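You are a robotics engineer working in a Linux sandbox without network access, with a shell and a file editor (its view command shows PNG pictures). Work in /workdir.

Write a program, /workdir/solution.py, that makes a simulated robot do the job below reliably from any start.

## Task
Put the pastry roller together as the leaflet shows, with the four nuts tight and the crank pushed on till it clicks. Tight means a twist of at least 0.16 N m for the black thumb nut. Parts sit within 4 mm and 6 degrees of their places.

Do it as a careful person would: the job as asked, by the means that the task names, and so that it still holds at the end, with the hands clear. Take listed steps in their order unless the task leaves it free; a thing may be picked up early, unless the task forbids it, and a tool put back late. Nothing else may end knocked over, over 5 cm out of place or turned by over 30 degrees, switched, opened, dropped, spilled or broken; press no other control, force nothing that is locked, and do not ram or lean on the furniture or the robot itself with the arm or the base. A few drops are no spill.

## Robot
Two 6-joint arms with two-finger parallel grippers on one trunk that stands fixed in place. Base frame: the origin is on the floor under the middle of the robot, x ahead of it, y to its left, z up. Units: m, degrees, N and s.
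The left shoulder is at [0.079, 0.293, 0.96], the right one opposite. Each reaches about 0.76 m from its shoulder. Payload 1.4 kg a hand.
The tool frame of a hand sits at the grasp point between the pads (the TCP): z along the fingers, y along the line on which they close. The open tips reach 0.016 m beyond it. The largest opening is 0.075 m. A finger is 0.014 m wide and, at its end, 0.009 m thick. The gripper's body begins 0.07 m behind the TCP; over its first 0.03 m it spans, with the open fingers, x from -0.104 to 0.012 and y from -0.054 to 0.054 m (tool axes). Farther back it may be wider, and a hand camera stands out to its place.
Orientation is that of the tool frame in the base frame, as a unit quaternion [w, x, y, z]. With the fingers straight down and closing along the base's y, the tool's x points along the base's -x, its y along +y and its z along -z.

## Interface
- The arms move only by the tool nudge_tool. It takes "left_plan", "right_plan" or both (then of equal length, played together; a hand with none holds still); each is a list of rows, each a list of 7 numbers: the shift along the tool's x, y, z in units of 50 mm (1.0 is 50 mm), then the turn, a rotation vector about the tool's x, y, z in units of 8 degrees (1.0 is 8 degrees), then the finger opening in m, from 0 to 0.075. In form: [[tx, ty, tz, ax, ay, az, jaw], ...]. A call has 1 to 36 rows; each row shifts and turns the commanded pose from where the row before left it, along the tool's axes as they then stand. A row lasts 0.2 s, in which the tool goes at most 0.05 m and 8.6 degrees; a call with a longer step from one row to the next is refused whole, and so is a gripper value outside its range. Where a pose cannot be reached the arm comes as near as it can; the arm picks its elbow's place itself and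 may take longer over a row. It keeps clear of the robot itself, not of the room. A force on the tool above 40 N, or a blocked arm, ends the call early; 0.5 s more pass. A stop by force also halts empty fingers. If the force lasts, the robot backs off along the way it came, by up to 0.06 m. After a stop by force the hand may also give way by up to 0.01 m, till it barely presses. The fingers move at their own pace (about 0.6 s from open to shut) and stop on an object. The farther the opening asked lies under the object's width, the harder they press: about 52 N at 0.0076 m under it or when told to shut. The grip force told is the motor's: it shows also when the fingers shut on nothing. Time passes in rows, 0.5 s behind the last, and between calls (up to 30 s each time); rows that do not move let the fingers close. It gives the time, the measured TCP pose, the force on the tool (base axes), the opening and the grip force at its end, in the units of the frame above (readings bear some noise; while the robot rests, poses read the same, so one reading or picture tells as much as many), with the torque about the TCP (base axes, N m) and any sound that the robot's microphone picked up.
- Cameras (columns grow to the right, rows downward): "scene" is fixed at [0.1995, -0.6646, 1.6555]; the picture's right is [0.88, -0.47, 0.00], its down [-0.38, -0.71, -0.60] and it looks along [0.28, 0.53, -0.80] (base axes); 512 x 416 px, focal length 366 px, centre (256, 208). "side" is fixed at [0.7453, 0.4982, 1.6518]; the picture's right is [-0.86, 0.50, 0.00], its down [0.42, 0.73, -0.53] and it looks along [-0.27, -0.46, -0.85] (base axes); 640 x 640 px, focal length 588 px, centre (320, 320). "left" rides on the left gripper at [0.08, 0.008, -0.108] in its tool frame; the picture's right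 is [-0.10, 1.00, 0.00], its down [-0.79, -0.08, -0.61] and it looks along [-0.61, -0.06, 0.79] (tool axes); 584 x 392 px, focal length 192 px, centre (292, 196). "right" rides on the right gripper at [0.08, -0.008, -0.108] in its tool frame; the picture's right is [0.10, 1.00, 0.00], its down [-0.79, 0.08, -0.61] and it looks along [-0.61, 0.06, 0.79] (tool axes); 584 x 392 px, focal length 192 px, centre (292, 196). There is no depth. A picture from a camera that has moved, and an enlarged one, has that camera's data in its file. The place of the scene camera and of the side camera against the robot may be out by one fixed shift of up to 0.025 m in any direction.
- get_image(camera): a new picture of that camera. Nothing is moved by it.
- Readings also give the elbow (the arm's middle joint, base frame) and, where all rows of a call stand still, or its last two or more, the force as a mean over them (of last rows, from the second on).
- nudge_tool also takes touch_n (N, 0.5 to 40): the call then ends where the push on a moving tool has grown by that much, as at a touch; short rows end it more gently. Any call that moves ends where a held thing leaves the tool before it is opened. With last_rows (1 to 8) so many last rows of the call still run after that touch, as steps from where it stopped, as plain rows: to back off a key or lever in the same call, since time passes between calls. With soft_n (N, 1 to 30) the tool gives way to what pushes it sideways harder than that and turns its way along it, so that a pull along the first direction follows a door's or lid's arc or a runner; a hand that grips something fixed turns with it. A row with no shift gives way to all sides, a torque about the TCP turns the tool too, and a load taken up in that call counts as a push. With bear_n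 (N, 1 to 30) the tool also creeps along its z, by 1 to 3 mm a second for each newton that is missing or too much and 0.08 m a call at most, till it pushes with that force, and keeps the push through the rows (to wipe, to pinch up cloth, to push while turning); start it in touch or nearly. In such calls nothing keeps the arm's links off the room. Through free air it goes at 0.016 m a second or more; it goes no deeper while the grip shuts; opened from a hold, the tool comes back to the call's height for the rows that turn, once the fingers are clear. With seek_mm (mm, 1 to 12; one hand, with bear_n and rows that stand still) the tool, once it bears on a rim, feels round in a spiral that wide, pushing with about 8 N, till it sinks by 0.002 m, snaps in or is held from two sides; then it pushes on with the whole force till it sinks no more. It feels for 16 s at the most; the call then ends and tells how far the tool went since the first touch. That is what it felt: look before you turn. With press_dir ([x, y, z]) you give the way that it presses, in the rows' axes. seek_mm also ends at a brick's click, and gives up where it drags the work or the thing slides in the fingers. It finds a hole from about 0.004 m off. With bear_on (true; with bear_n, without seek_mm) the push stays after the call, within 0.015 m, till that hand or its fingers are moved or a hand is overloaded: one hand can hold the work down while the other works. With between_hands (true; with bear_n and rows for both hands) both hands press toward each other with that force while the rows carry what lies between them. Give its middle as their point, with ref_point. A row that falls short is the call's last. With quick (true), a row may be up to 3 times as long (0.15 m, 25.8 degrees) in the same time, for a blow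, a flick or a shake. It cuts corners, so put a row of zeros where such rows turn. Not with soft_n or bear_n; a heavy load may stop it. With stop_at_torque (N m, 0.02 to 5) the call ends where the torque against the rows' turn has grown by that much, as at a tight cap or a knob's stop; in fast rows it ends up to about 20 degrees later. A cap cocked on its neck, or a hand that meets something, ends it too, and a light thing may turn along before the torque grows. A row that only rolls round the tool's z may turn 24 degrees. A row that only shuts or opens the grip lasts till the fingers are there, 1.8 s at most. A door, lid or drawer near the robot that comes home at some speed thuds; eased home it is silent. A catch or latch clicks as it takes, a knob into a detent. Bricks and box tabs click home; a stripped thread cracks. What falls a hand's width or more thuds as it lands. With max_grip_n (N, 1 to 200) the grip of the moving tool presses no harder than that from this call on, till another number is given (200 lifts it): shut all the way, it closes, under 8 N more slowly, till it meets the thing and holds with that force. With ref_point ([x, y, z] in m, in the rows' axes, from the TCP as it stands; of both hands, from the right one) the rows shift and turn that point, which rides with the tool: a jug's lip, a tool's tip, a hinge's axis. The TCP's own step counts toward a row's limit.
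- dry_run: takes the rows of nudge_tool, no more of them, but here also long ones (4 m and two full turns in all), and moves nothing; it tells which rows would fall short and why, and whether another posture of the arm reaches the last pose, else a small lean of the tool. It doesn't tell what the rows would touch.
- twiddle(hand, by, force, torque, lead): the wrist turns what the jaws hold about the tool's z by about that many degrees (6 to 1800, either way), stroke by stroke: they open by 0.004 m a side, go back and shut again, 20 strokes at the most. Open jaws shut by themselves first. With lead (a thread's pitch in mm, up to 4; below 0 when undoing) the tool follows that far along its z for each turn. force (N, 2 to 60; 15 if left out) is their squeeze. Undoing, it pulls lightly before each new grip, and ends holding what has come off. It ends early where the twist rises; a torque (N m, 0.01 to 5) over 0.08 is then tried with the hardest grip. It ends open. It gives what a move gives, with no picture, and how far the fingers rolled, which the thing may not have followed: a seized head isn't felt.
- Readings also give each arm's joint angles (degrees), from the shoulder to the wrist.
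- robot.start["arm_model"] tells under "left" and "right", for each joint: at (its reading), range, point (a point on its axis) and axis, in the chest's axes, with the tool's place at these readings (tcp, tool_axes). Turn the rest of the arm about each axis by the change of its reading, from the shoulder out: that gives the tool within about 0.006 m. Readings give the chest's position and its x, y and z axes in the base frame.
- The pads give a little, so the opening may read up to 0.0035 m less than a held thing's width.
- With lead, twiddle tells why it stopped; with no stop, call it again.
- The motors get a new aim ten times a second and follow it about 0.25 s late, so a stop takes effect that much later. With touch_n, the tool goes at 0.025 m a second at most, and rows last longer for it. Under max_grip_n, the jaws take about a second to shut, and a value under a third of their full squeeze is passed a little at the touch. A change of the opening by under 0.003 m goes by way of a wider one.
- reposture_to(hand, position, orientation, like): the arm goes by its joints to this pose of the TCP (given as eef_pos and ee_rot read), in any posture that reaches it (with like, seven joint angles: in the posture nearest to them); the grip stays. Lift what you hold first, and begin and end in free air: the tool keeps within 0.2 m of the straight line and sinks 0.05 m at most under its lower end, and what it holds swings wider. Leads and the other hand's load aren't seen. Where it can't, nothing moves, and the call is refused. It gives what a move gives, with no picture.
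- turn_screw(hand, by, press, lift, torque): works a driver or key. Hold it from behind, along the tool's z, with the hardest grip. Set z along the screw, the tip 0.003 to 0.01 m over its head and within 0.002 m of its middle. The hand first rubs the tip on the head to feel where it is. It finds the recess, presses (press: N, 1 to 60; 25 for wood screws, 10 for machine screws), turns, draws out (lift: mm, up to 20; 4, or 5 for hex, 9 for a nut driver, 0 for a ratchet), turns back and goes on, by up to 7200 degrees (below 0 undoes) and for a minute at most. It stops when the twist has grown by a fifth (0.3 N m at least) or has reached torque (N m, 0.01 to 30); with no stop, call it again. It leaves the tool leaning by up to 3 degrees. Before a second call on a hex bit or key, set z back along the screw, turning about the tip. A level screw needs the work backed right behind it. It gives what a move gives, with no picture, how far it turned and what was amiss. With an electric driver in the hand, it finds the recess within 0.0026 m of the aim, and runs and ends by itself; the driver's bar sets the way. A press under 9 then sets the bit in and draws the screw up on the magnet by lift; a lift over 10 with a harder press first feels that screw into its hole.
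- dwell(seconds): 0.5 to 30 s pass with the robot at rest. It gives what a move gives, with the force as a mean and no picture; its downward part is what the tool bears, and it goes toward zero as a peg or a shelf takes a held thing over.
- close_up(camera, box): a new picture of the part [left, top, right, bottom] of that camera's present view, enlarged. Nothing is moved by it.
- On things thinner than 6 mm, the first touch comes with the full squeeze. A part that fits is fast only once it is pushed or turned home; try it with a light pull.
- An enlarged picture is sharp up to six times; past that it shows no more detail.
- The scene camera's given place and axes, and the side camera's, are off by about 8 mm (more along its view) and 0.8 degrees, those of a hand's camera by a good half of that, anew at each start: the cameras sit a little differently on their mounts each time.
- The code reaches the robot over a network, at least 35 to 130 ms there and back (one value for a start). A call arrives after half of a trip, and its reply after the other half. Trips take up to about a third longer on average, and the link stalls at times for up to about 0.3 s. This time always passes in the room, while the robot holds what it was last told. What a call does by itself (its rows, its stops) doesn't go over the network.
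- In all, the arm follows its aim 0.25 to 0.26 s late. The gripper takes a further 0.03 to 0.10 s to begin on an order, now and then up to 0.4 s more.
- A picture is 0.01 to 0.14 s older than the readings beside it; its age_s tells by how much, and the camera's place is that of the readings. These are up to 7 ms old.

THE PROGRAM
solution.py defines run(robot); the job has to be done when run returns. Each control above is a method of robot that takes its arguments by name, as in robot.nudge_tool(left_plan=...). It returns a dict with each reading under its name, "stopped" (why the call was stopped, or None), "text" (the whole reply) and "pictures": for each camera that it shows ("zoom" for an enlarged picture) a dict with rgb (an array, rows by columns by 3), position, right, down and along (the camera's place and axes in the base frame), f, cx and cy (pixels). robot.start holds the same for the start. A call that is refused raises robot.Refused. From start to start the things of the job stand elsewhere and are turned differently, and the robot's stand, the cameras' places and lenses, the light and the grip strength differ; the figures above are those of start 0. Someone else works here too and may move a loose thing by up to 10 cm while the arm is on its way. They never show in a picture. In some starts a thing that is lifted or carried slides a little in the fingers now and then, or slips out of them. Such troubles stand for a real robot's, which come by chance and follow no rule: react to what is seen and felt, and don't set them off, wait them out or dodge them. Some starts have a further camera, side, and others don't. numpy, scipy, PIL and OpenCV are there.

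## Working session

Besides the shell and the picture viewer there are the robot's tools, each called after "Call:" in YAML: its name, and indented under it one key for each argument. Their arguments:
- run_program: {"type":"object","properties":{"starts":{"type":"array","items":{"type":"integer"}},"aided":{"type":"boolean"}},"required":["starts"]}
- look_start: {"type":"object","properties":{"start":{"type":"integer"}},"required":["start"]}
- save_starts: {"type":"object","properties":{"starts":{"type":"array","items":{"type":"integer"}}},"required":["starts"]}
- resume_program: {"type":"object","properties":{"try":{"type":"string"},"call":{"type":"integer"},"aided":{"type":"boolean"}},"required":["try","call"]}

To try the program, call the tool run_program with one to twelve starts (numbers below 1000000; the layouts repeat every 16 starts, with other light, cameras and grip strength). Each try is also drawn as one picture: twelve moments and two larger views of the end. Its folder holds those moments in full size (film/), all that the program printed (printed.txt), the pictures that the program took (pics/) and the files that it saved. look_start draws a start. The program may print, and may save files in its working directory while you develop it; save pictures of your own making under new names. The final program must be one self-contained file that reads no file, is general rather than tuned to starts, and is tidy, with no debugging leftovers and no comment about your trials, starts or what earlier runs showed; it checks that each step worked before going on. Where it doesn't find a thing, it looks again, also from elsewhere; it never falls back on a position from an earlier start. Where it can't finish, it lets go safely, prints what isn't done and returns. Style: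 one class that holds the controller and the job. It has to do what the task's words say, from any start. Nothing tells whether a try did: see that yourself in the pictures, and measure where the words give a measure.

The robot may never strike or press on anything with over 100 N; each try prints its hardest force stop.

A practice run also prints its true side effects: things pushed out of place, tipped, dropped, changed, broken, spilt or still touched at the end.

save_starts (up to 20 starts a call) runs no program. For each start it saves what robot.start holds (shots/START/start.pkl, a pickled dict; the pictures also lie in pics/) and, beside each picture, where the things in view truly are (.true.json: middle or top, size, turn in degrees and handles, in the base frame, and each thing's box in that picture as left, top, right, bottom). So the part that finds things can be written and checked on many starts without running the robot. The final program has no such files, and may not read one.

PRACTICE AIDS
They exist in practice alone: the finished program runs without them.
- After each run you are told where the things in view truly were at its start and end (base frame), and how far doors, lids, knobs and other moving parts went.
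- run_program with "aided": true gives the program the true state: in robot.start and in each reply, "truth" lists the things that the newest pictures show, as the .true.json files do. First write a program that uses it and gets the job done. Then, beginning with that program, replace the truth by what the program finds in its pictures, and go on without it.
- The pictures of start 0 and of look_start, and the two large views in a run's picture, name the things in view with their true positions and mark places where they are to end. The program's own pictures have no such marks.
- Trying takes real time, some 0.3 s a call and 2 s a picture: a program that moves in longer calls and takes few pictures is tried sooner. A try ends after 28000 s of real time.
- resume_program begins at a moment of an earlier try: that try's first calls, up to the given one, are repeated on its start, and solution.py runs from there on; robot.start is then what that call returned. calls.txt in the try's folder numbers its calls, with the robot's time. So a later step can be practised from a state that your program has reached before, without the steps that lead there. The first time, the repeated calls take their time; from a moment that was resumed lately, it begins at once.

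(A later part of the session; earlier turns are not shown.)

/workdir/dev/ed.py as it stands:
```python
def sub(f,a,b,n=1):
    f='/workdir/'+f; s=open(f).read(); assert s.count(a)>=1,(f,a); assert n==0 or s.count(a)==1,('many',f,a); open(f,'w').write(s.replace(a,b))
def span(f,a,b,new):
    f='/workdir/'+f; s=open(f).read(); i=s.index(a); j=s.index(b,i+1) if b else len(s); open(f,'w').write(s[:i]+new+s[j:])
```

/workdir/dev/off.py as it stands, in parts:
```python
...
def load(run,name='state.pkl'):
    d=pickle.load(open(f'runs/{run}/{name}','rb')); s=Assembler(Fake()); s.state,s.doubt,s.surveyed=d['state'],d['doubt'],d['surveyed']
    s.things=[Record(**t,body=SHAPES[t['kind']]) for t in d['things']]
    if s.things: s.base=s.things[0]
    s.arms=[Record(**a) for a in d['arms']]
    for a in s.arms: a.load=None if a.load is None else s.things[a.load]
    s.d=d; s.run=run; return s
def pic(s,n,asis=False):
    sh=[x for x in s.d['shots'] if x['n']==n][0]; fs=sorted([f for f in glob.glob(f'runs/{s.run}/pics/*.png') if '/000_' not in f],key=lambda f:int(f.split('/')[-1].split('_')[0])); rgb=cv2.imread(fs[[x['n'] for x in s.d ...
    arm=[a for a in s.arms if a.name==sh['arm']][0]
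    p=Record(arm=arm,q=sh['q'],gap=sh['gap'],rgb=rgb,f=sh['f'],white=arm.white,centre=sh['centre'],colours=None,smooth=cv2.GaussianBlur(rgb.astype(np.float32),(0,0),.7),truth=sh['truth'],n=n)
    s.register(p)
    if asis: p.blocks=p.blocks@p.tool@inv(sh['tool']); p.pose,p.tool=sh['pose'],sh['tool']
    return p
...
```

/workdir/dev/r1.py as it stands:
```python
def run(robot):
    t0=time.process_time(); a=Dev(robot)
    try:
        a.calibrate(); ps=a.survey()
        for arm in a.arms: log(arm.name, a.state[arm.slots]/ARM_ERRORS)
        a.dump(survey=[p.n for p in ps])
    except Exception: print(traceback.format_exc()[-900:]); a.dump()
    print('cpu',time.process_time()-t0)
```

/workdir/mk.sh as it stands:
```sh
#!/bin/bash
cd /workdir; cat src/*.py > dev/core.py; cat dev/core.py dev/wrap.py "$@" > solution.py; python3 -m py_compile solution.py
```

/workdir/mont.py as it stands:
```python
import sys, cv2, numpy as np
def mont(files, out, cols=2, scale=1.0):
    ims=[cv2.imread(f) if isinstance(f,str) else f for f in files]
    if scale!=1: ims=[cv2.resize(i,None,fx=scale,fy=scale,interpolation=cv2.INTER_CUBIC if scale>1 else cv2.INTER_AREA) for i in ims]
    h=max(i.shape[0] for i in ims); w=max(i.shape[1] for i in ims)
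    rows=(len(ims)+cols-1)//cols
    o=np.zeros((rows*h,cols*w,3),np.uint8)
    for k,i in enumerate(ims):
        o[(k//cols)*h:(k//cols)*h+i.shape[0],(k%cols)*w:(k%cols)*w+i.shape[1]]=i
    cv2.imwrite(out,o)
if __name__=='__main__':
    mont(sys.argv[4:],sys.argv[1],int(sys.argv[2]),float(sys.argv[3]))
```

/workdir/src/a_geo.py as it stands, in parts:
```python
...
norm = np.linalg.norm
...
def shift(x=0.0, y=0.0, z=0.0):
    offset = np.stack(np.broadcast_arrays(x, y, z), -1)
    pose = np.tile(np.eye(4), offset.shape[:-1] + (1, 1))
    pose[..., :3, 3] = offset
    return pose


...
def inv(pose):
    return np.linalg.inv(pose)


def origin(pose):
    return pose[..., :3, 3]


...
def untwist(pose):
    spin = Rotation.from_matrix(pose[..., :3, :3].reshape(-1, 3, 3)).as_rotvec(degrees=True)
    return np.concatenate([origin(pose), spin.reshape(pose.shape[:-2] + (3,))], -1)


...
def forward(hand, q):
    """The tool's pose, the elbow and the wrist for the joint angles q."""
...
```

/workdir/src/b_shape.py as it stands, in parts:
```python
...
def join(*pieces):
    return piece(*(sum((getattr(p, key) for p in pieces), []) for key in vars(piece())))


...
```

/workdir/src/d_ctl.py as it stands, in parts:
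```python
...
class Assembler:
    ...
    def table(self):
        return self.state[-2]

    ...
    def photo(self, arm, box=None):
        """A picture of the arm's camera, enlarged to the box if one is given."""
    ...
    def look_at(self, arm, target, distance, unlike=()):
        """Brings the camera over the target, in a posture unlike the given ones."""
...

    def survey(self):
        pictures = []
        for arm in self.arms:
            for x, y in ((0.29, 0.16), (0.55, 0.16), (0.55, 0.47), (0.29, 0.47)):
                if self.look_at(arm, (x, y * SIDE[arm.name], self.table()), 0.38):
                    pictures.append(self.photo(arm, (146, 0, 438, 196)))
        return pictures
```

Call:
run_program:
  starts: [16,24,26,27]
  aided: true

```text
start 16: the program ran to its end; ended at 75 s after 49 calls; force stops 0; side effects: none; picture: runs/008_start16/film.png
truly, at the start (base frame, m): pastry roller base middle [0.421, -0.153, 0.812], turned 173.0 degrees; riser block middle [0.386, 0.248, 0.764], turned -156.0 degrees; riser block middle [0.637, -0.156, 0.76], turned -153.0 degrees; lower bearing middle [0.551, 0.212, 0.754], turned 45.0 degrees; lower bearing middle [0.66, 0.385, 0.75], turned 43.0 degrees; middle bearing middle [0.537, 0.397, 0.76], turned -85.0 degrees; middle bearing middle [0.707, -0.054, 0.76], turned -21.0 degrees; bearing cap middle [0.483, 0.141, 0.754], turned -173.0 degrees; bearing cap middle [0.504, 0.277, 0.754], turned 86.0 degrees; long drive roller middle [0.396, -0.491, 0.767], turned -171.0 degrees; short top roller middle [0.469, -0.47, 0.767], turned -171.0 degrees; feed table middle [0.628, -0.262, 0.787], turned 175.0 degrees; flour pan middle [0.538, -0.405, 0.757], turned -81.0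 degrees; black thumb nut middle [0.385, 0.366, 0.749], turned 37.0 degrees; black thumb nut middle [0.572, -0.043, 0.749], turned -73.0 degrees; black thumb nut middle [0.454, 0.056, 0.753], turned 50.0 degrees
truly, at the end (base frame, m): pastry roller base middle [0.421, -0.153, 0.812], turned 173.0 degrees; riser block middle [0.386, 0.248, 0.764], turned -156.0 degrees; riser block middle [0.637, -0.156, 0.76], turned -153.0 degrees; lower bearing middle [0.551, 0.212, 0.754], turned 45.0 degrees; lower bearing middle [0.66, 0.385, 0.75], turned 43.0 degrees; middle bearing middle [0.537, 0.397, 0.76], turned -85.0 degrees; middle bearing middle [0.707, -0.054, 0.76], turned -21.0 degrees; bearing cap middle [0.483, 0.141, 0.754], turned -173.0 degrees; bearing cap middle [0.504, 0.277, 0.754], turned 86.0 degrees; long drive roller middle [0.396, -0.491, 0.767], turned -171.0 degrees; short top roller middle [0.469, -0.47, 0.767], turned -171.0 degrees; feed table middle [0.628, -0.262, 0.787], turned 175.0 degrees; flour pan middle [0.538, -0.405, 0.757], turned -81.0 degrees; black thumb nut middle [0.385, 0.366, 0.749], turned 37.0 degrees; black thumb nut middle [0.572, -0.043, 0.749], turned -73.0 degrees; black thumb nut middle [0.454, 0.056, 0.753], turned 50.0 degrees
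cpu 7.603494689000001

start 24: the program ran to its end; ended at 72 s after 50 calls; force stops 0; side effects: none; picture: runs/008_start24/film.png
truly, at the start (base frame, m): pastry roller base middle [0.367, -0.261, 0.812], turned 88.0 degrees; riser block middle [0.302, 0.17, 0.764], turned -110.0 degrees; riser block middle [0.357, -0.014, 0.764], turned 66.0 degrees; lower bearing middle [0.39, 0.035, 0.754], turned -90.0 degrees; lower bearing middle [0.448, -0.115, 0.75], turned -77.0 degrees; middle bearing middle [0.594, 0.099, 0.76], turned 160.0 degrees; middle bearing middle [0.612, -0.005, 0.76], turned 166.0 degrees; bearing cap middle [0.501, 0.121, 0.754], turned 31.0 degrees; bearing cap middle [0.41, 0.27, 0.75], turned 81.0 degrees; long drive roller middle [0.286, -0.567, 0.767], turned 180.0 degrees; short top roller middle [0.361, -0.558, 0.767], turned 180.0 degrees; feed table middle [0.491, -0.518, 0.791], turned 21.0 degrees; flour pan middle [0.6, -0.323, 0.753], turned 96.0 degrees; black thumb nut middle [0.271, 0.272, 0.749], turned 170.0 degrees; black thumb nut middle [0.361, 0.103, 0.753], turned 180.0 degrees; black thumb nut middle [0.257, 0.061, 0.753], turned -10.0 degrees
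truly, at the end (base frame, m): pastry roller base middle [0.367, -0.261, 0.812], turned 88.0 degrees; riser block middle [0.302, 0.17, 0.764], turned -110.0 degrees; riser block middle [0.357, -0.014, 0.764], turned 66.0 degrees; lower bearing middle [0.39, 0.035, 0.754], turned -90.0 degrees; lower bearing middle [0.448, -0.115, 0.75], turned -77.0 degrees; middle bearing middle [0.594, 0.099, 0.76], turned 160.0 degrees; middle bearing middle [0.612, -0.005, 0.76], turned 166.0 degrees; bearing cap middle [0.501, 0.121, 0.754], turned 31.0 degrees; bearing cap middle [0.41, 0.27, 0.75], turned 81.0 degrees; long drive roller middle [0.286, -0.567, 0.767], turned 180.0 degrees; short top roller middle [0.361, -0.558, 0.767], turned 180.0 degrees; feed table middle [0.491, -0.518, 0.791], turned 21.0 degrees; flour pan middle [0.6, -0.323, 0.753], turned 96.0 degrees; black thumb nut middle [0.271, 0.272, 0.749], turned 170.0 degrees; black thumb nut middle [0.361, 0.103, 0.753], turned 180.0 degrees; black thumb nut middle [0.257, 0.061, 0.753], turned -10.0 degrees
cpu 6.554647211

start 26: the program ran to its end; ended at 71 s after 50 calls; force stops 0; side effects: none; picture: runs/008_start26/film.png
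truly, at the start (base frame, m): pastry roller base middle [0.51, -0.082, 0.812], turned -105.0 degrees; riser block middle [0.267, 0.033, 0.76], turned -161.0 degrees; riser block middle [0.39, 0.175, 0.764], turned -90.0 degrees; lower bearing middle [0.515, 0.225, 0.754], turned 68.0 degrees; lower bearing middle [0.376, 0.337, 0.754], turned -104.0 degrees; middle bearing middle [0.433, 0.083, 0.76], turned -76.0 degrees; middle bearing middle [0.496, 0.318, 0.764], turned -176.0 degrees; bearing cap middle [0.502, 0.175, 0.754], turned -90.0 degrees; bearing cap middle [0.576, 0.081, 0.75], turned 77.0 degrees; long drive roller middle [0.286, -0.367, 0.767], turned 180.0 degrees; short top roller middle [0.361, -0.358, 0.767], turned 180.0 degrees; feed table middle [0.582, -0.268, 0.789], turned 14.0 degrees; flour pan middle [0.44, -0.305, 0.757], turned -90.0 degrees; black thumb nut middle [0.237, 0.432, 0.749], turned 2.0 degrees; black thumb nut middle [0.296, 0.331, 0.753], turned -134.0 degrees; black thumb nut middle [0.298, -0.048, 0.749], turned -128.0 degrees
truly, at the end (base frame, m): pastry roller base middle [0.51, -0.082, 0.812], turned -105.0 degrees; riser block middle [0.267, 0.033, 0.76], turned -161.0 degrees; riser block middle [0.39, 0.175, 0.764], turned -90.0 degrees; lower bearing middle [0.515, 0.225, 0.754], turned 68.0 degrees; lower bearing middle [0.376, 0.337, 0.754], turned -104.0 degrees; middle bearing middle [0.433, 0.083, 0.76], turned -76.0 degrees; middle bearing middle [0.496, 0.318, 0.764], turned -176.0 degrees; bearing cap middle [0.502, 0.175, 0.754], turned -90.0 degrees; bearing cap middle [0.576, 0.081, 0.75], turned 77.0 degrees; long drive roller middle [0.286, -0.367, 0.767], turned 180.0 degrees; short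 top roller middle [0.361, -0.358, 0.767], turned 180.0 degrees; feed table middle [0.582, -0.268, 0.789], turned 14.0 degrees; flour pan middle [0.44, -0.305, 0.757], turned -90.0 degrees; black thumb nut middle [0.237, 0.432, 0.749], turned 2.0 degrees; black thumb nut middle [0.296, 0.331, 0.753], turned -134.0 degrees; black thumb nut middle [0.298, -0.048, 0.749], turned -128.0 degrees
cpu 7.7667150849999995

start 27: the program ran to its end; ended at 78 s after 50 calls; force stops 0; side effects: none; picture: runs/008_start27/film.png
truly, at the start (base frame, m): pastry roller base middle [0.419, 0.081, 0.812], turned -82.0 degrees; riser block middle [0.418, 0.595, 0.76], turned 83.0 degrees; riser block middle [0.57, 0.368, 0.764], turned 52.0 degrees; lower bearing middle [0.598, 0.611, 0.75], turned -124.0 degrees; lower bearing middle [0.438, 0.424, 0.754], turned -93.0 degrees; middle bearing middle [0.644, 0.231, 0.76], turned -64.0 degrees; middle bearing middle [0.552, 0.505, 0.764], turned -90.0 degrees; bearing cap middle [0.673, 0.358, 0.75], turned 130.0 degrees; bearing cap middle [0.633, 0.131, 0.75], turned 39.0 degrees; long drive roller middle [0.336, -0.217, 0.767], turned 180.0 degrees; short top roller middle [0.411, -0.208, 0.767], turned 180.0 degrees; feed table middle [0.621, 0.009, 0.787], turned 116.0 degrees; flour pan middle [0.491, -0.174, 0.757], turned 105.0 degrees; black thumb nut middle [0.416, 0.479, 0.753], turned 109.0 degrees; black thumb nut middle [0.473, 0.504, 0.753], turned 125.0 degrees; black thumb nut middle [0.355, 0.458, 0.753], turned -8.0 degrees
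truly, at the end (base frame, m): pastry roller base middle [0.419, 0.081, 0.812], turned -82.0 degrees; riser block middle [0.418, 0.595, 0.76], turned 83.0 degrees; riser block middle [0.57, 0.368, 0.764], turned 52.0 degrees; lower bearing middle [0.598, 0.611, 0.75], turned -124.0 degrees; lower bearing middle [0.438, 0.424, 0.754], turned -93.0 degrees; middle bearing middle [0.644, 0.231, 0.76], turned -64.0 degrees; middle bearing middle [0.552, 0.505, 0.764], turned -90.0 degrees; bearing cap middle [0.673, 0.358, 0.75], turned 130.0 degrees; bearing cap middle [0.633, 0.131, 0.75], turned 39.0 degrees; long drive roller middle [0.336, -0.217, 0.767], turned 180.0 degrees; short top roller middle [0.411, -0.208, 0.767], turned 180.0 degrees; feed table middle [0.621, 0.009, 0.787], turned 116.0 degrees; flour pan middle [0.491, -0.174, 0.757], turned 105.0 degrees; black thumb nut middle [0.416, 0.479, 0.753], turned 109.0 degrees; black thumb nut middle [0.473, 0.504, 0.753], turned 125.0 degrees; black thumb nut middle [0.355, 0.458, 0.753], turned -8.0 degrees
cpu 7.419271459999999
```

```bash
cd /workdir; cut -c1-150 runs/008_start24/log.txt; grep -h -A1 "FAIL\|NOTE\|STOP\|fail" runs/008*/log.txt; cat > dev/t3.py <<'E'
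from off import *
ims=[]
for run in sys.argv[1:]:
    s=load(run); ims+=[pic(s,n).rgb[:,:,::-1] for n in s.d['survey']]
mont(ims,'v/a.png',4,.8)
E
python3 dev/t3.py 008_start24 008_start27
```

```text
[5 6] mount right True [-1.1 -3.7 -6.6  0.   0.   0.2] score 0.95 [1.09 1.   0.91]
[9 10] base right pic 9 score 0.71 share 1.00 innov [ 1.5 -1.  -1.  -0.4 -1.5  1.2] -> [ 366.51 -262.05  737.4    89.1 ] 
[11 13] base right pic 11 score 0.71 share 0.91 innov [-4.5  3.6 -0.8 -0.6  0.4 -0. ] -> [ 361.56 -262.44  745.42   87.58] 
[13 15] base right pic 13 score 0.64 share 0.86 innov [ 0.8 -1.4  1.9 -0.2  0.2  0.3] -> [ 360.37 -262.62  745.51   87.42] 
[15 19] base right pic 15 score 0.62 share 0.97 innov [ 1.7 -0.7  0.9 -0.1 -0.4  0.4] -> [ 360.51 -262.48  746.19   87.49] 
[17 22] base right pic 17 score 0.72 share 0.99 innov [-1.5 -4.2  1.3 -0.5  0.  -0.2] -> [ 360.92 -262.4   746.18   87.47] 
[22 32] mount left True [ 3.2  7.1 -6.3 -0.2  0.1  0.1] score 0.96 [1.05 1.   0.95]
[25 36] base left pic 25 score 0.76 share 1.00 innov [  4.7  -5.5 -11.8  -0.6  -1.1  -1.2] -> [ 362.65 -264.12  745.39   87.18] 
[27 40] base left pic 27 score 0.68 share 0.96 innov [-1.1 -1.4  2.  -0.1  0.1  0.1] -> [ 362.1  -264.18  745.7    87.13] 
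[29 42] base left pic 29 score 0.69 share 0.82 innov [ 4.7 -2.   2.3 -0.1 -0.2  0.1] -> [ 362.83 -265.65  744.16   86.95] 
[31 44] base left pic 31 score 0.68 share 0.92 innov [ 1.  -1.5  0.3  0.1 -0.   0.2] -> [ 362.79 -265.58  744.58   87.  ] 
[33 48] base left pic 33 score 0.69 share 0.95 innov [ 1.4 -2.2 -1.3  0.1  0.1  0.2] -> [ 362.94 -265.48  744.9    87.12] 
[33 48] base right pic 9 score 0.60 share 1.00 innov [-0.6 -0.9 -0.9 -0.1 -0.1 -0.1] -> [ 363.17 -266.55  743.9    87.02] 
[33 48] base right pic 11 score 0.66 share 0.91 innov [ 0.7  2.1  1.   0.1  0.1 -0. ] -> [ 363.78 -265.82  746.86   87.03] 
[33 48] base right pic 13 score 0.60 share 0.86 innov [ 1.5  0.   2.  -0.3  0.1  0.3] -> [ 362.03 -266.92  747.08   86.97] 
[33 48] base right pic 15 score 0.59 share 0.97 innov [ 2.2 -2.8  1.8 -0.2 -0.1  0.3] -> [ 362.75 -265.12  745.45   87.06] 
[33 48] base right pic 17 score 0.70 share 0.99 innov [-2.  -2.9  1.1 -0.3  0.2 -0.3] -> [ 363.09 -264.98  745.66   87.08] 
[33 48] base left pic 25 score 0.69 share 1.00 innov [-0.5  0.6 -1.6 -0.  -0.   0.1] -> [ 362.63 -264.88  745.29   87.12] 
[33 48] base left pic 27 score 0.64 share 0.96 innov [-0.2 -0.4  1.2 -0.   0.  -0.2] -> [ 362.57 -264.94  745.86   87.06] 
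[33 48] base left pic 29 score 0.66 share 0.82 innov [ 1.  -0.2  0.7 -0.2 -0.1  0. ] -> [ 362.63 -265.2   744.63   86.96] 
[33 48] base left pic 31 score 0.63 share 0.92 innov [ 0.7 -0.9 -1.   0.2 -0.1  0. ] -> [ 362.91 -265.08  744.58   87.05] 
[33 48] base left pic 33 score 0.65 share 0.95 innov [-0.4 -1.7 -0.7  0.1  0.2  0.1] -> [ 362.91 -265.18  744.98   87.15] 
[50 72] left [ 0.17  0.19  0.35 -0.41  1.62 -0.7   0.05  0.17  0.13 -0.19  0.39  0.26  1.11 -1.71  0.09 -0.8  -0.35 -1.15  0.24 -0.71 -0.11]
[50 72] right [-0.03  1.   -0.63  0.93  0.73  0.72 -0.33 -0.11  1.28  0.19 -0.39 -0.28 -0.37 -1.58 -0.04 -0.46 -0.12 -0.2  -0.31 -0.61  0.12]
[11 14] base right pic 11 score 0.27 share 0.79 innov [-8.  13.1  9.6  0.7  0.3 -0.2] -> [ 495.09  -82.09  730.75 -105.88] FAILED
[13 18] base right pic 13 score 0.70 share 0.97 innov [ 1.  -3.  -0.6 -0.6  0.2  0.2] -> [ 493.71  -84.01  732.   -105.97] 
--
[33 48] base right pic 11 score 0.13 share 0.77 innov [ -2.1   1.9 -10.4   0.2  -0.3   0.2] -> [ 505.23  -85.68  740.62 -105.68] FAILED
[33 48] base right pic 13 score 0.67 share 0.97 innov [-0.3 -0.4  1.  -0.5 -0.3  0.1] -> [ 505.9   -85.41  740.67 -104.81] 
```

View /workdir/v/a.png

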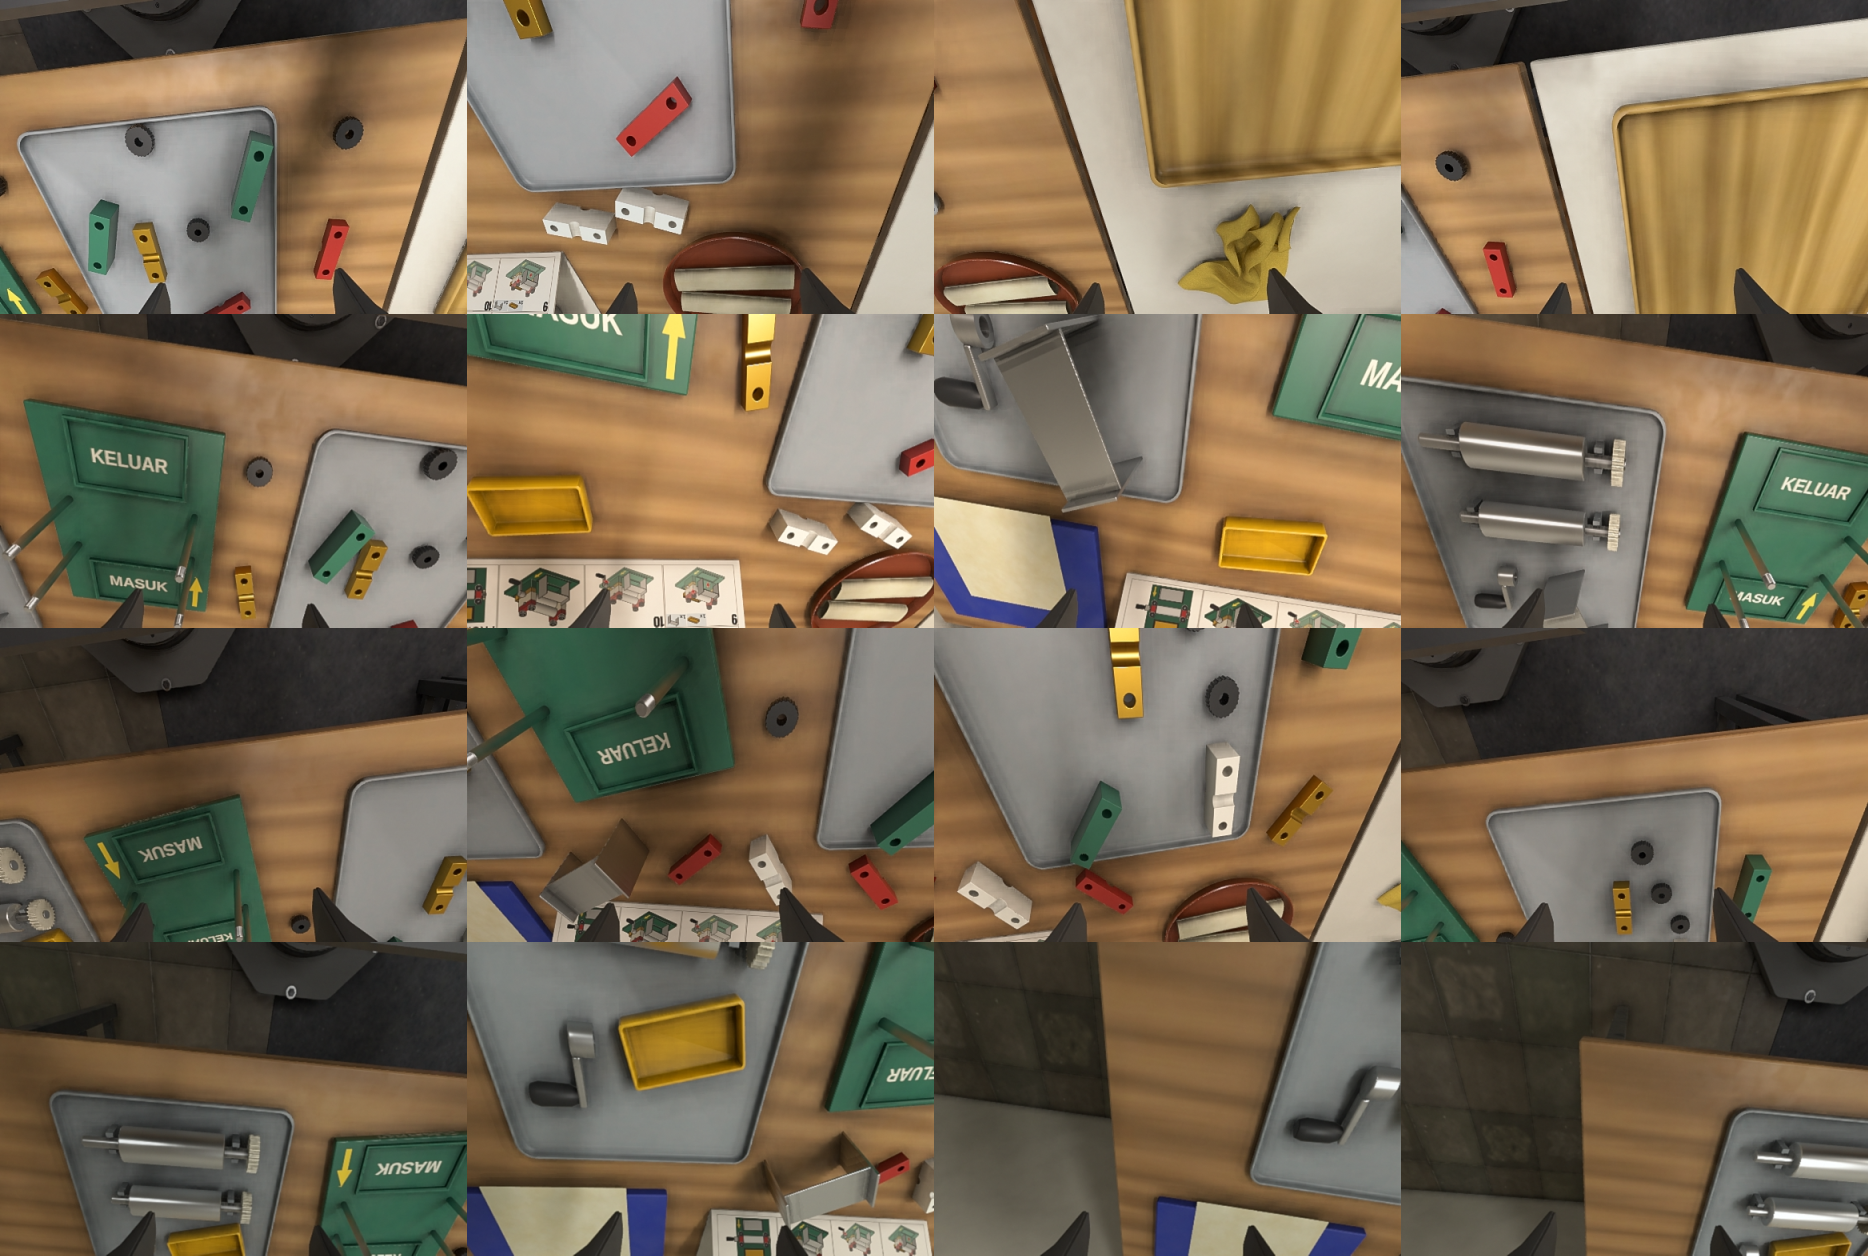

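```bash
cd /workdir; cat > dev/t4.py <<'E'
from off import *
import json
for run in sys.argv[1:]:
    s=load(run); fs=sorted([f for f in glob.glob(f'runs/{s.run}/pics/*.json') if '/000_' not in f and 'true' not in f],key=lambda f:int(f.split('/')[-1].split('_')[0])); M={}; out=[]
    for f,sh in zip(fs,s.d['shots']):
        d=json.load(open(f)); C=shift(*d['position']); C[:3,:3]=np.c_[d['right'],d['down'],d['along']]
        m=inv(forward(sh['arm'],sh['q'])[0])@C; M.setdefault(sh['arm'],m); e=untwist(m@inv(M[sh['arm']])); out.append('%.1f/%.2f'%(norm(e[:3])*1e3,norm(e[3:])))
    print(run,' '.join(out), d.get('age_s'))
E
python3 dev/t4.py 008_start24 008_start26; python3 - <<'E'
import sys; sys.path.insert(0,'/workdir/dev')
from ed import *
span('src/d_ctl.py','    def survey',None,'''    def survey(self):
        pictures = []
        for x, y in ((0.29, 0.2), (0.29, 0.47), (0.46, 0.47), (0.63, 0.47), (0.63, 0.2), (0.46, 0.2),
                     (0.29, -0.07), (0.29, -0.33), (0.46, -0.33), (0.63, -0.33), (0.63, -0.07), (0.46, -0.07)):
            arm = self.arms[int(y < 0)]
            if self.look_at(arm, (x, y + origin(self.base.pose)[1], self.table()), 0.4):
                pictures.append(self.photo(arm, (146, 0, 438, 196)))
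        return pictures
''')
E
./mk.sh dev/r1.py
```

```text
008_start24 0.0/0.00 0.5/0.18 0.6/0.18 0.4/0.06 0.4/0.06 0.6/0.08 0.7/0.16 0.4/0.16 0.0/0.00 1.0/0.09 0.9/0.08 0.8/0.08 1.2/0.07 1.3/0.03 1.5/0.09 1.1/0.09 0.8/0.12 0.6/0.14 0.4/0.11 0.9/0.07 0.5/0.06 0.3/0.09 0.4/0.05 0.6/0.10 0.036
008_start26 0.0/0.00 0.6/0.12 0.5/0.18 0.7/0.12 0.9/0.18 0.6/0.13 0.5/0.25 0.8/0.12 0.0/0.00 0.5/0.09 0.6/0.15 0.6/0.17 1.2/0.11 0.3/0.13 0.6/0.14 0.9/0.19 0.2/0.17 0.4/0.21 0.3/0.15 0.3/0.06 0.8/0.14 0.6/0.14 0.9/0.07 0.2/0.18 0.022
```

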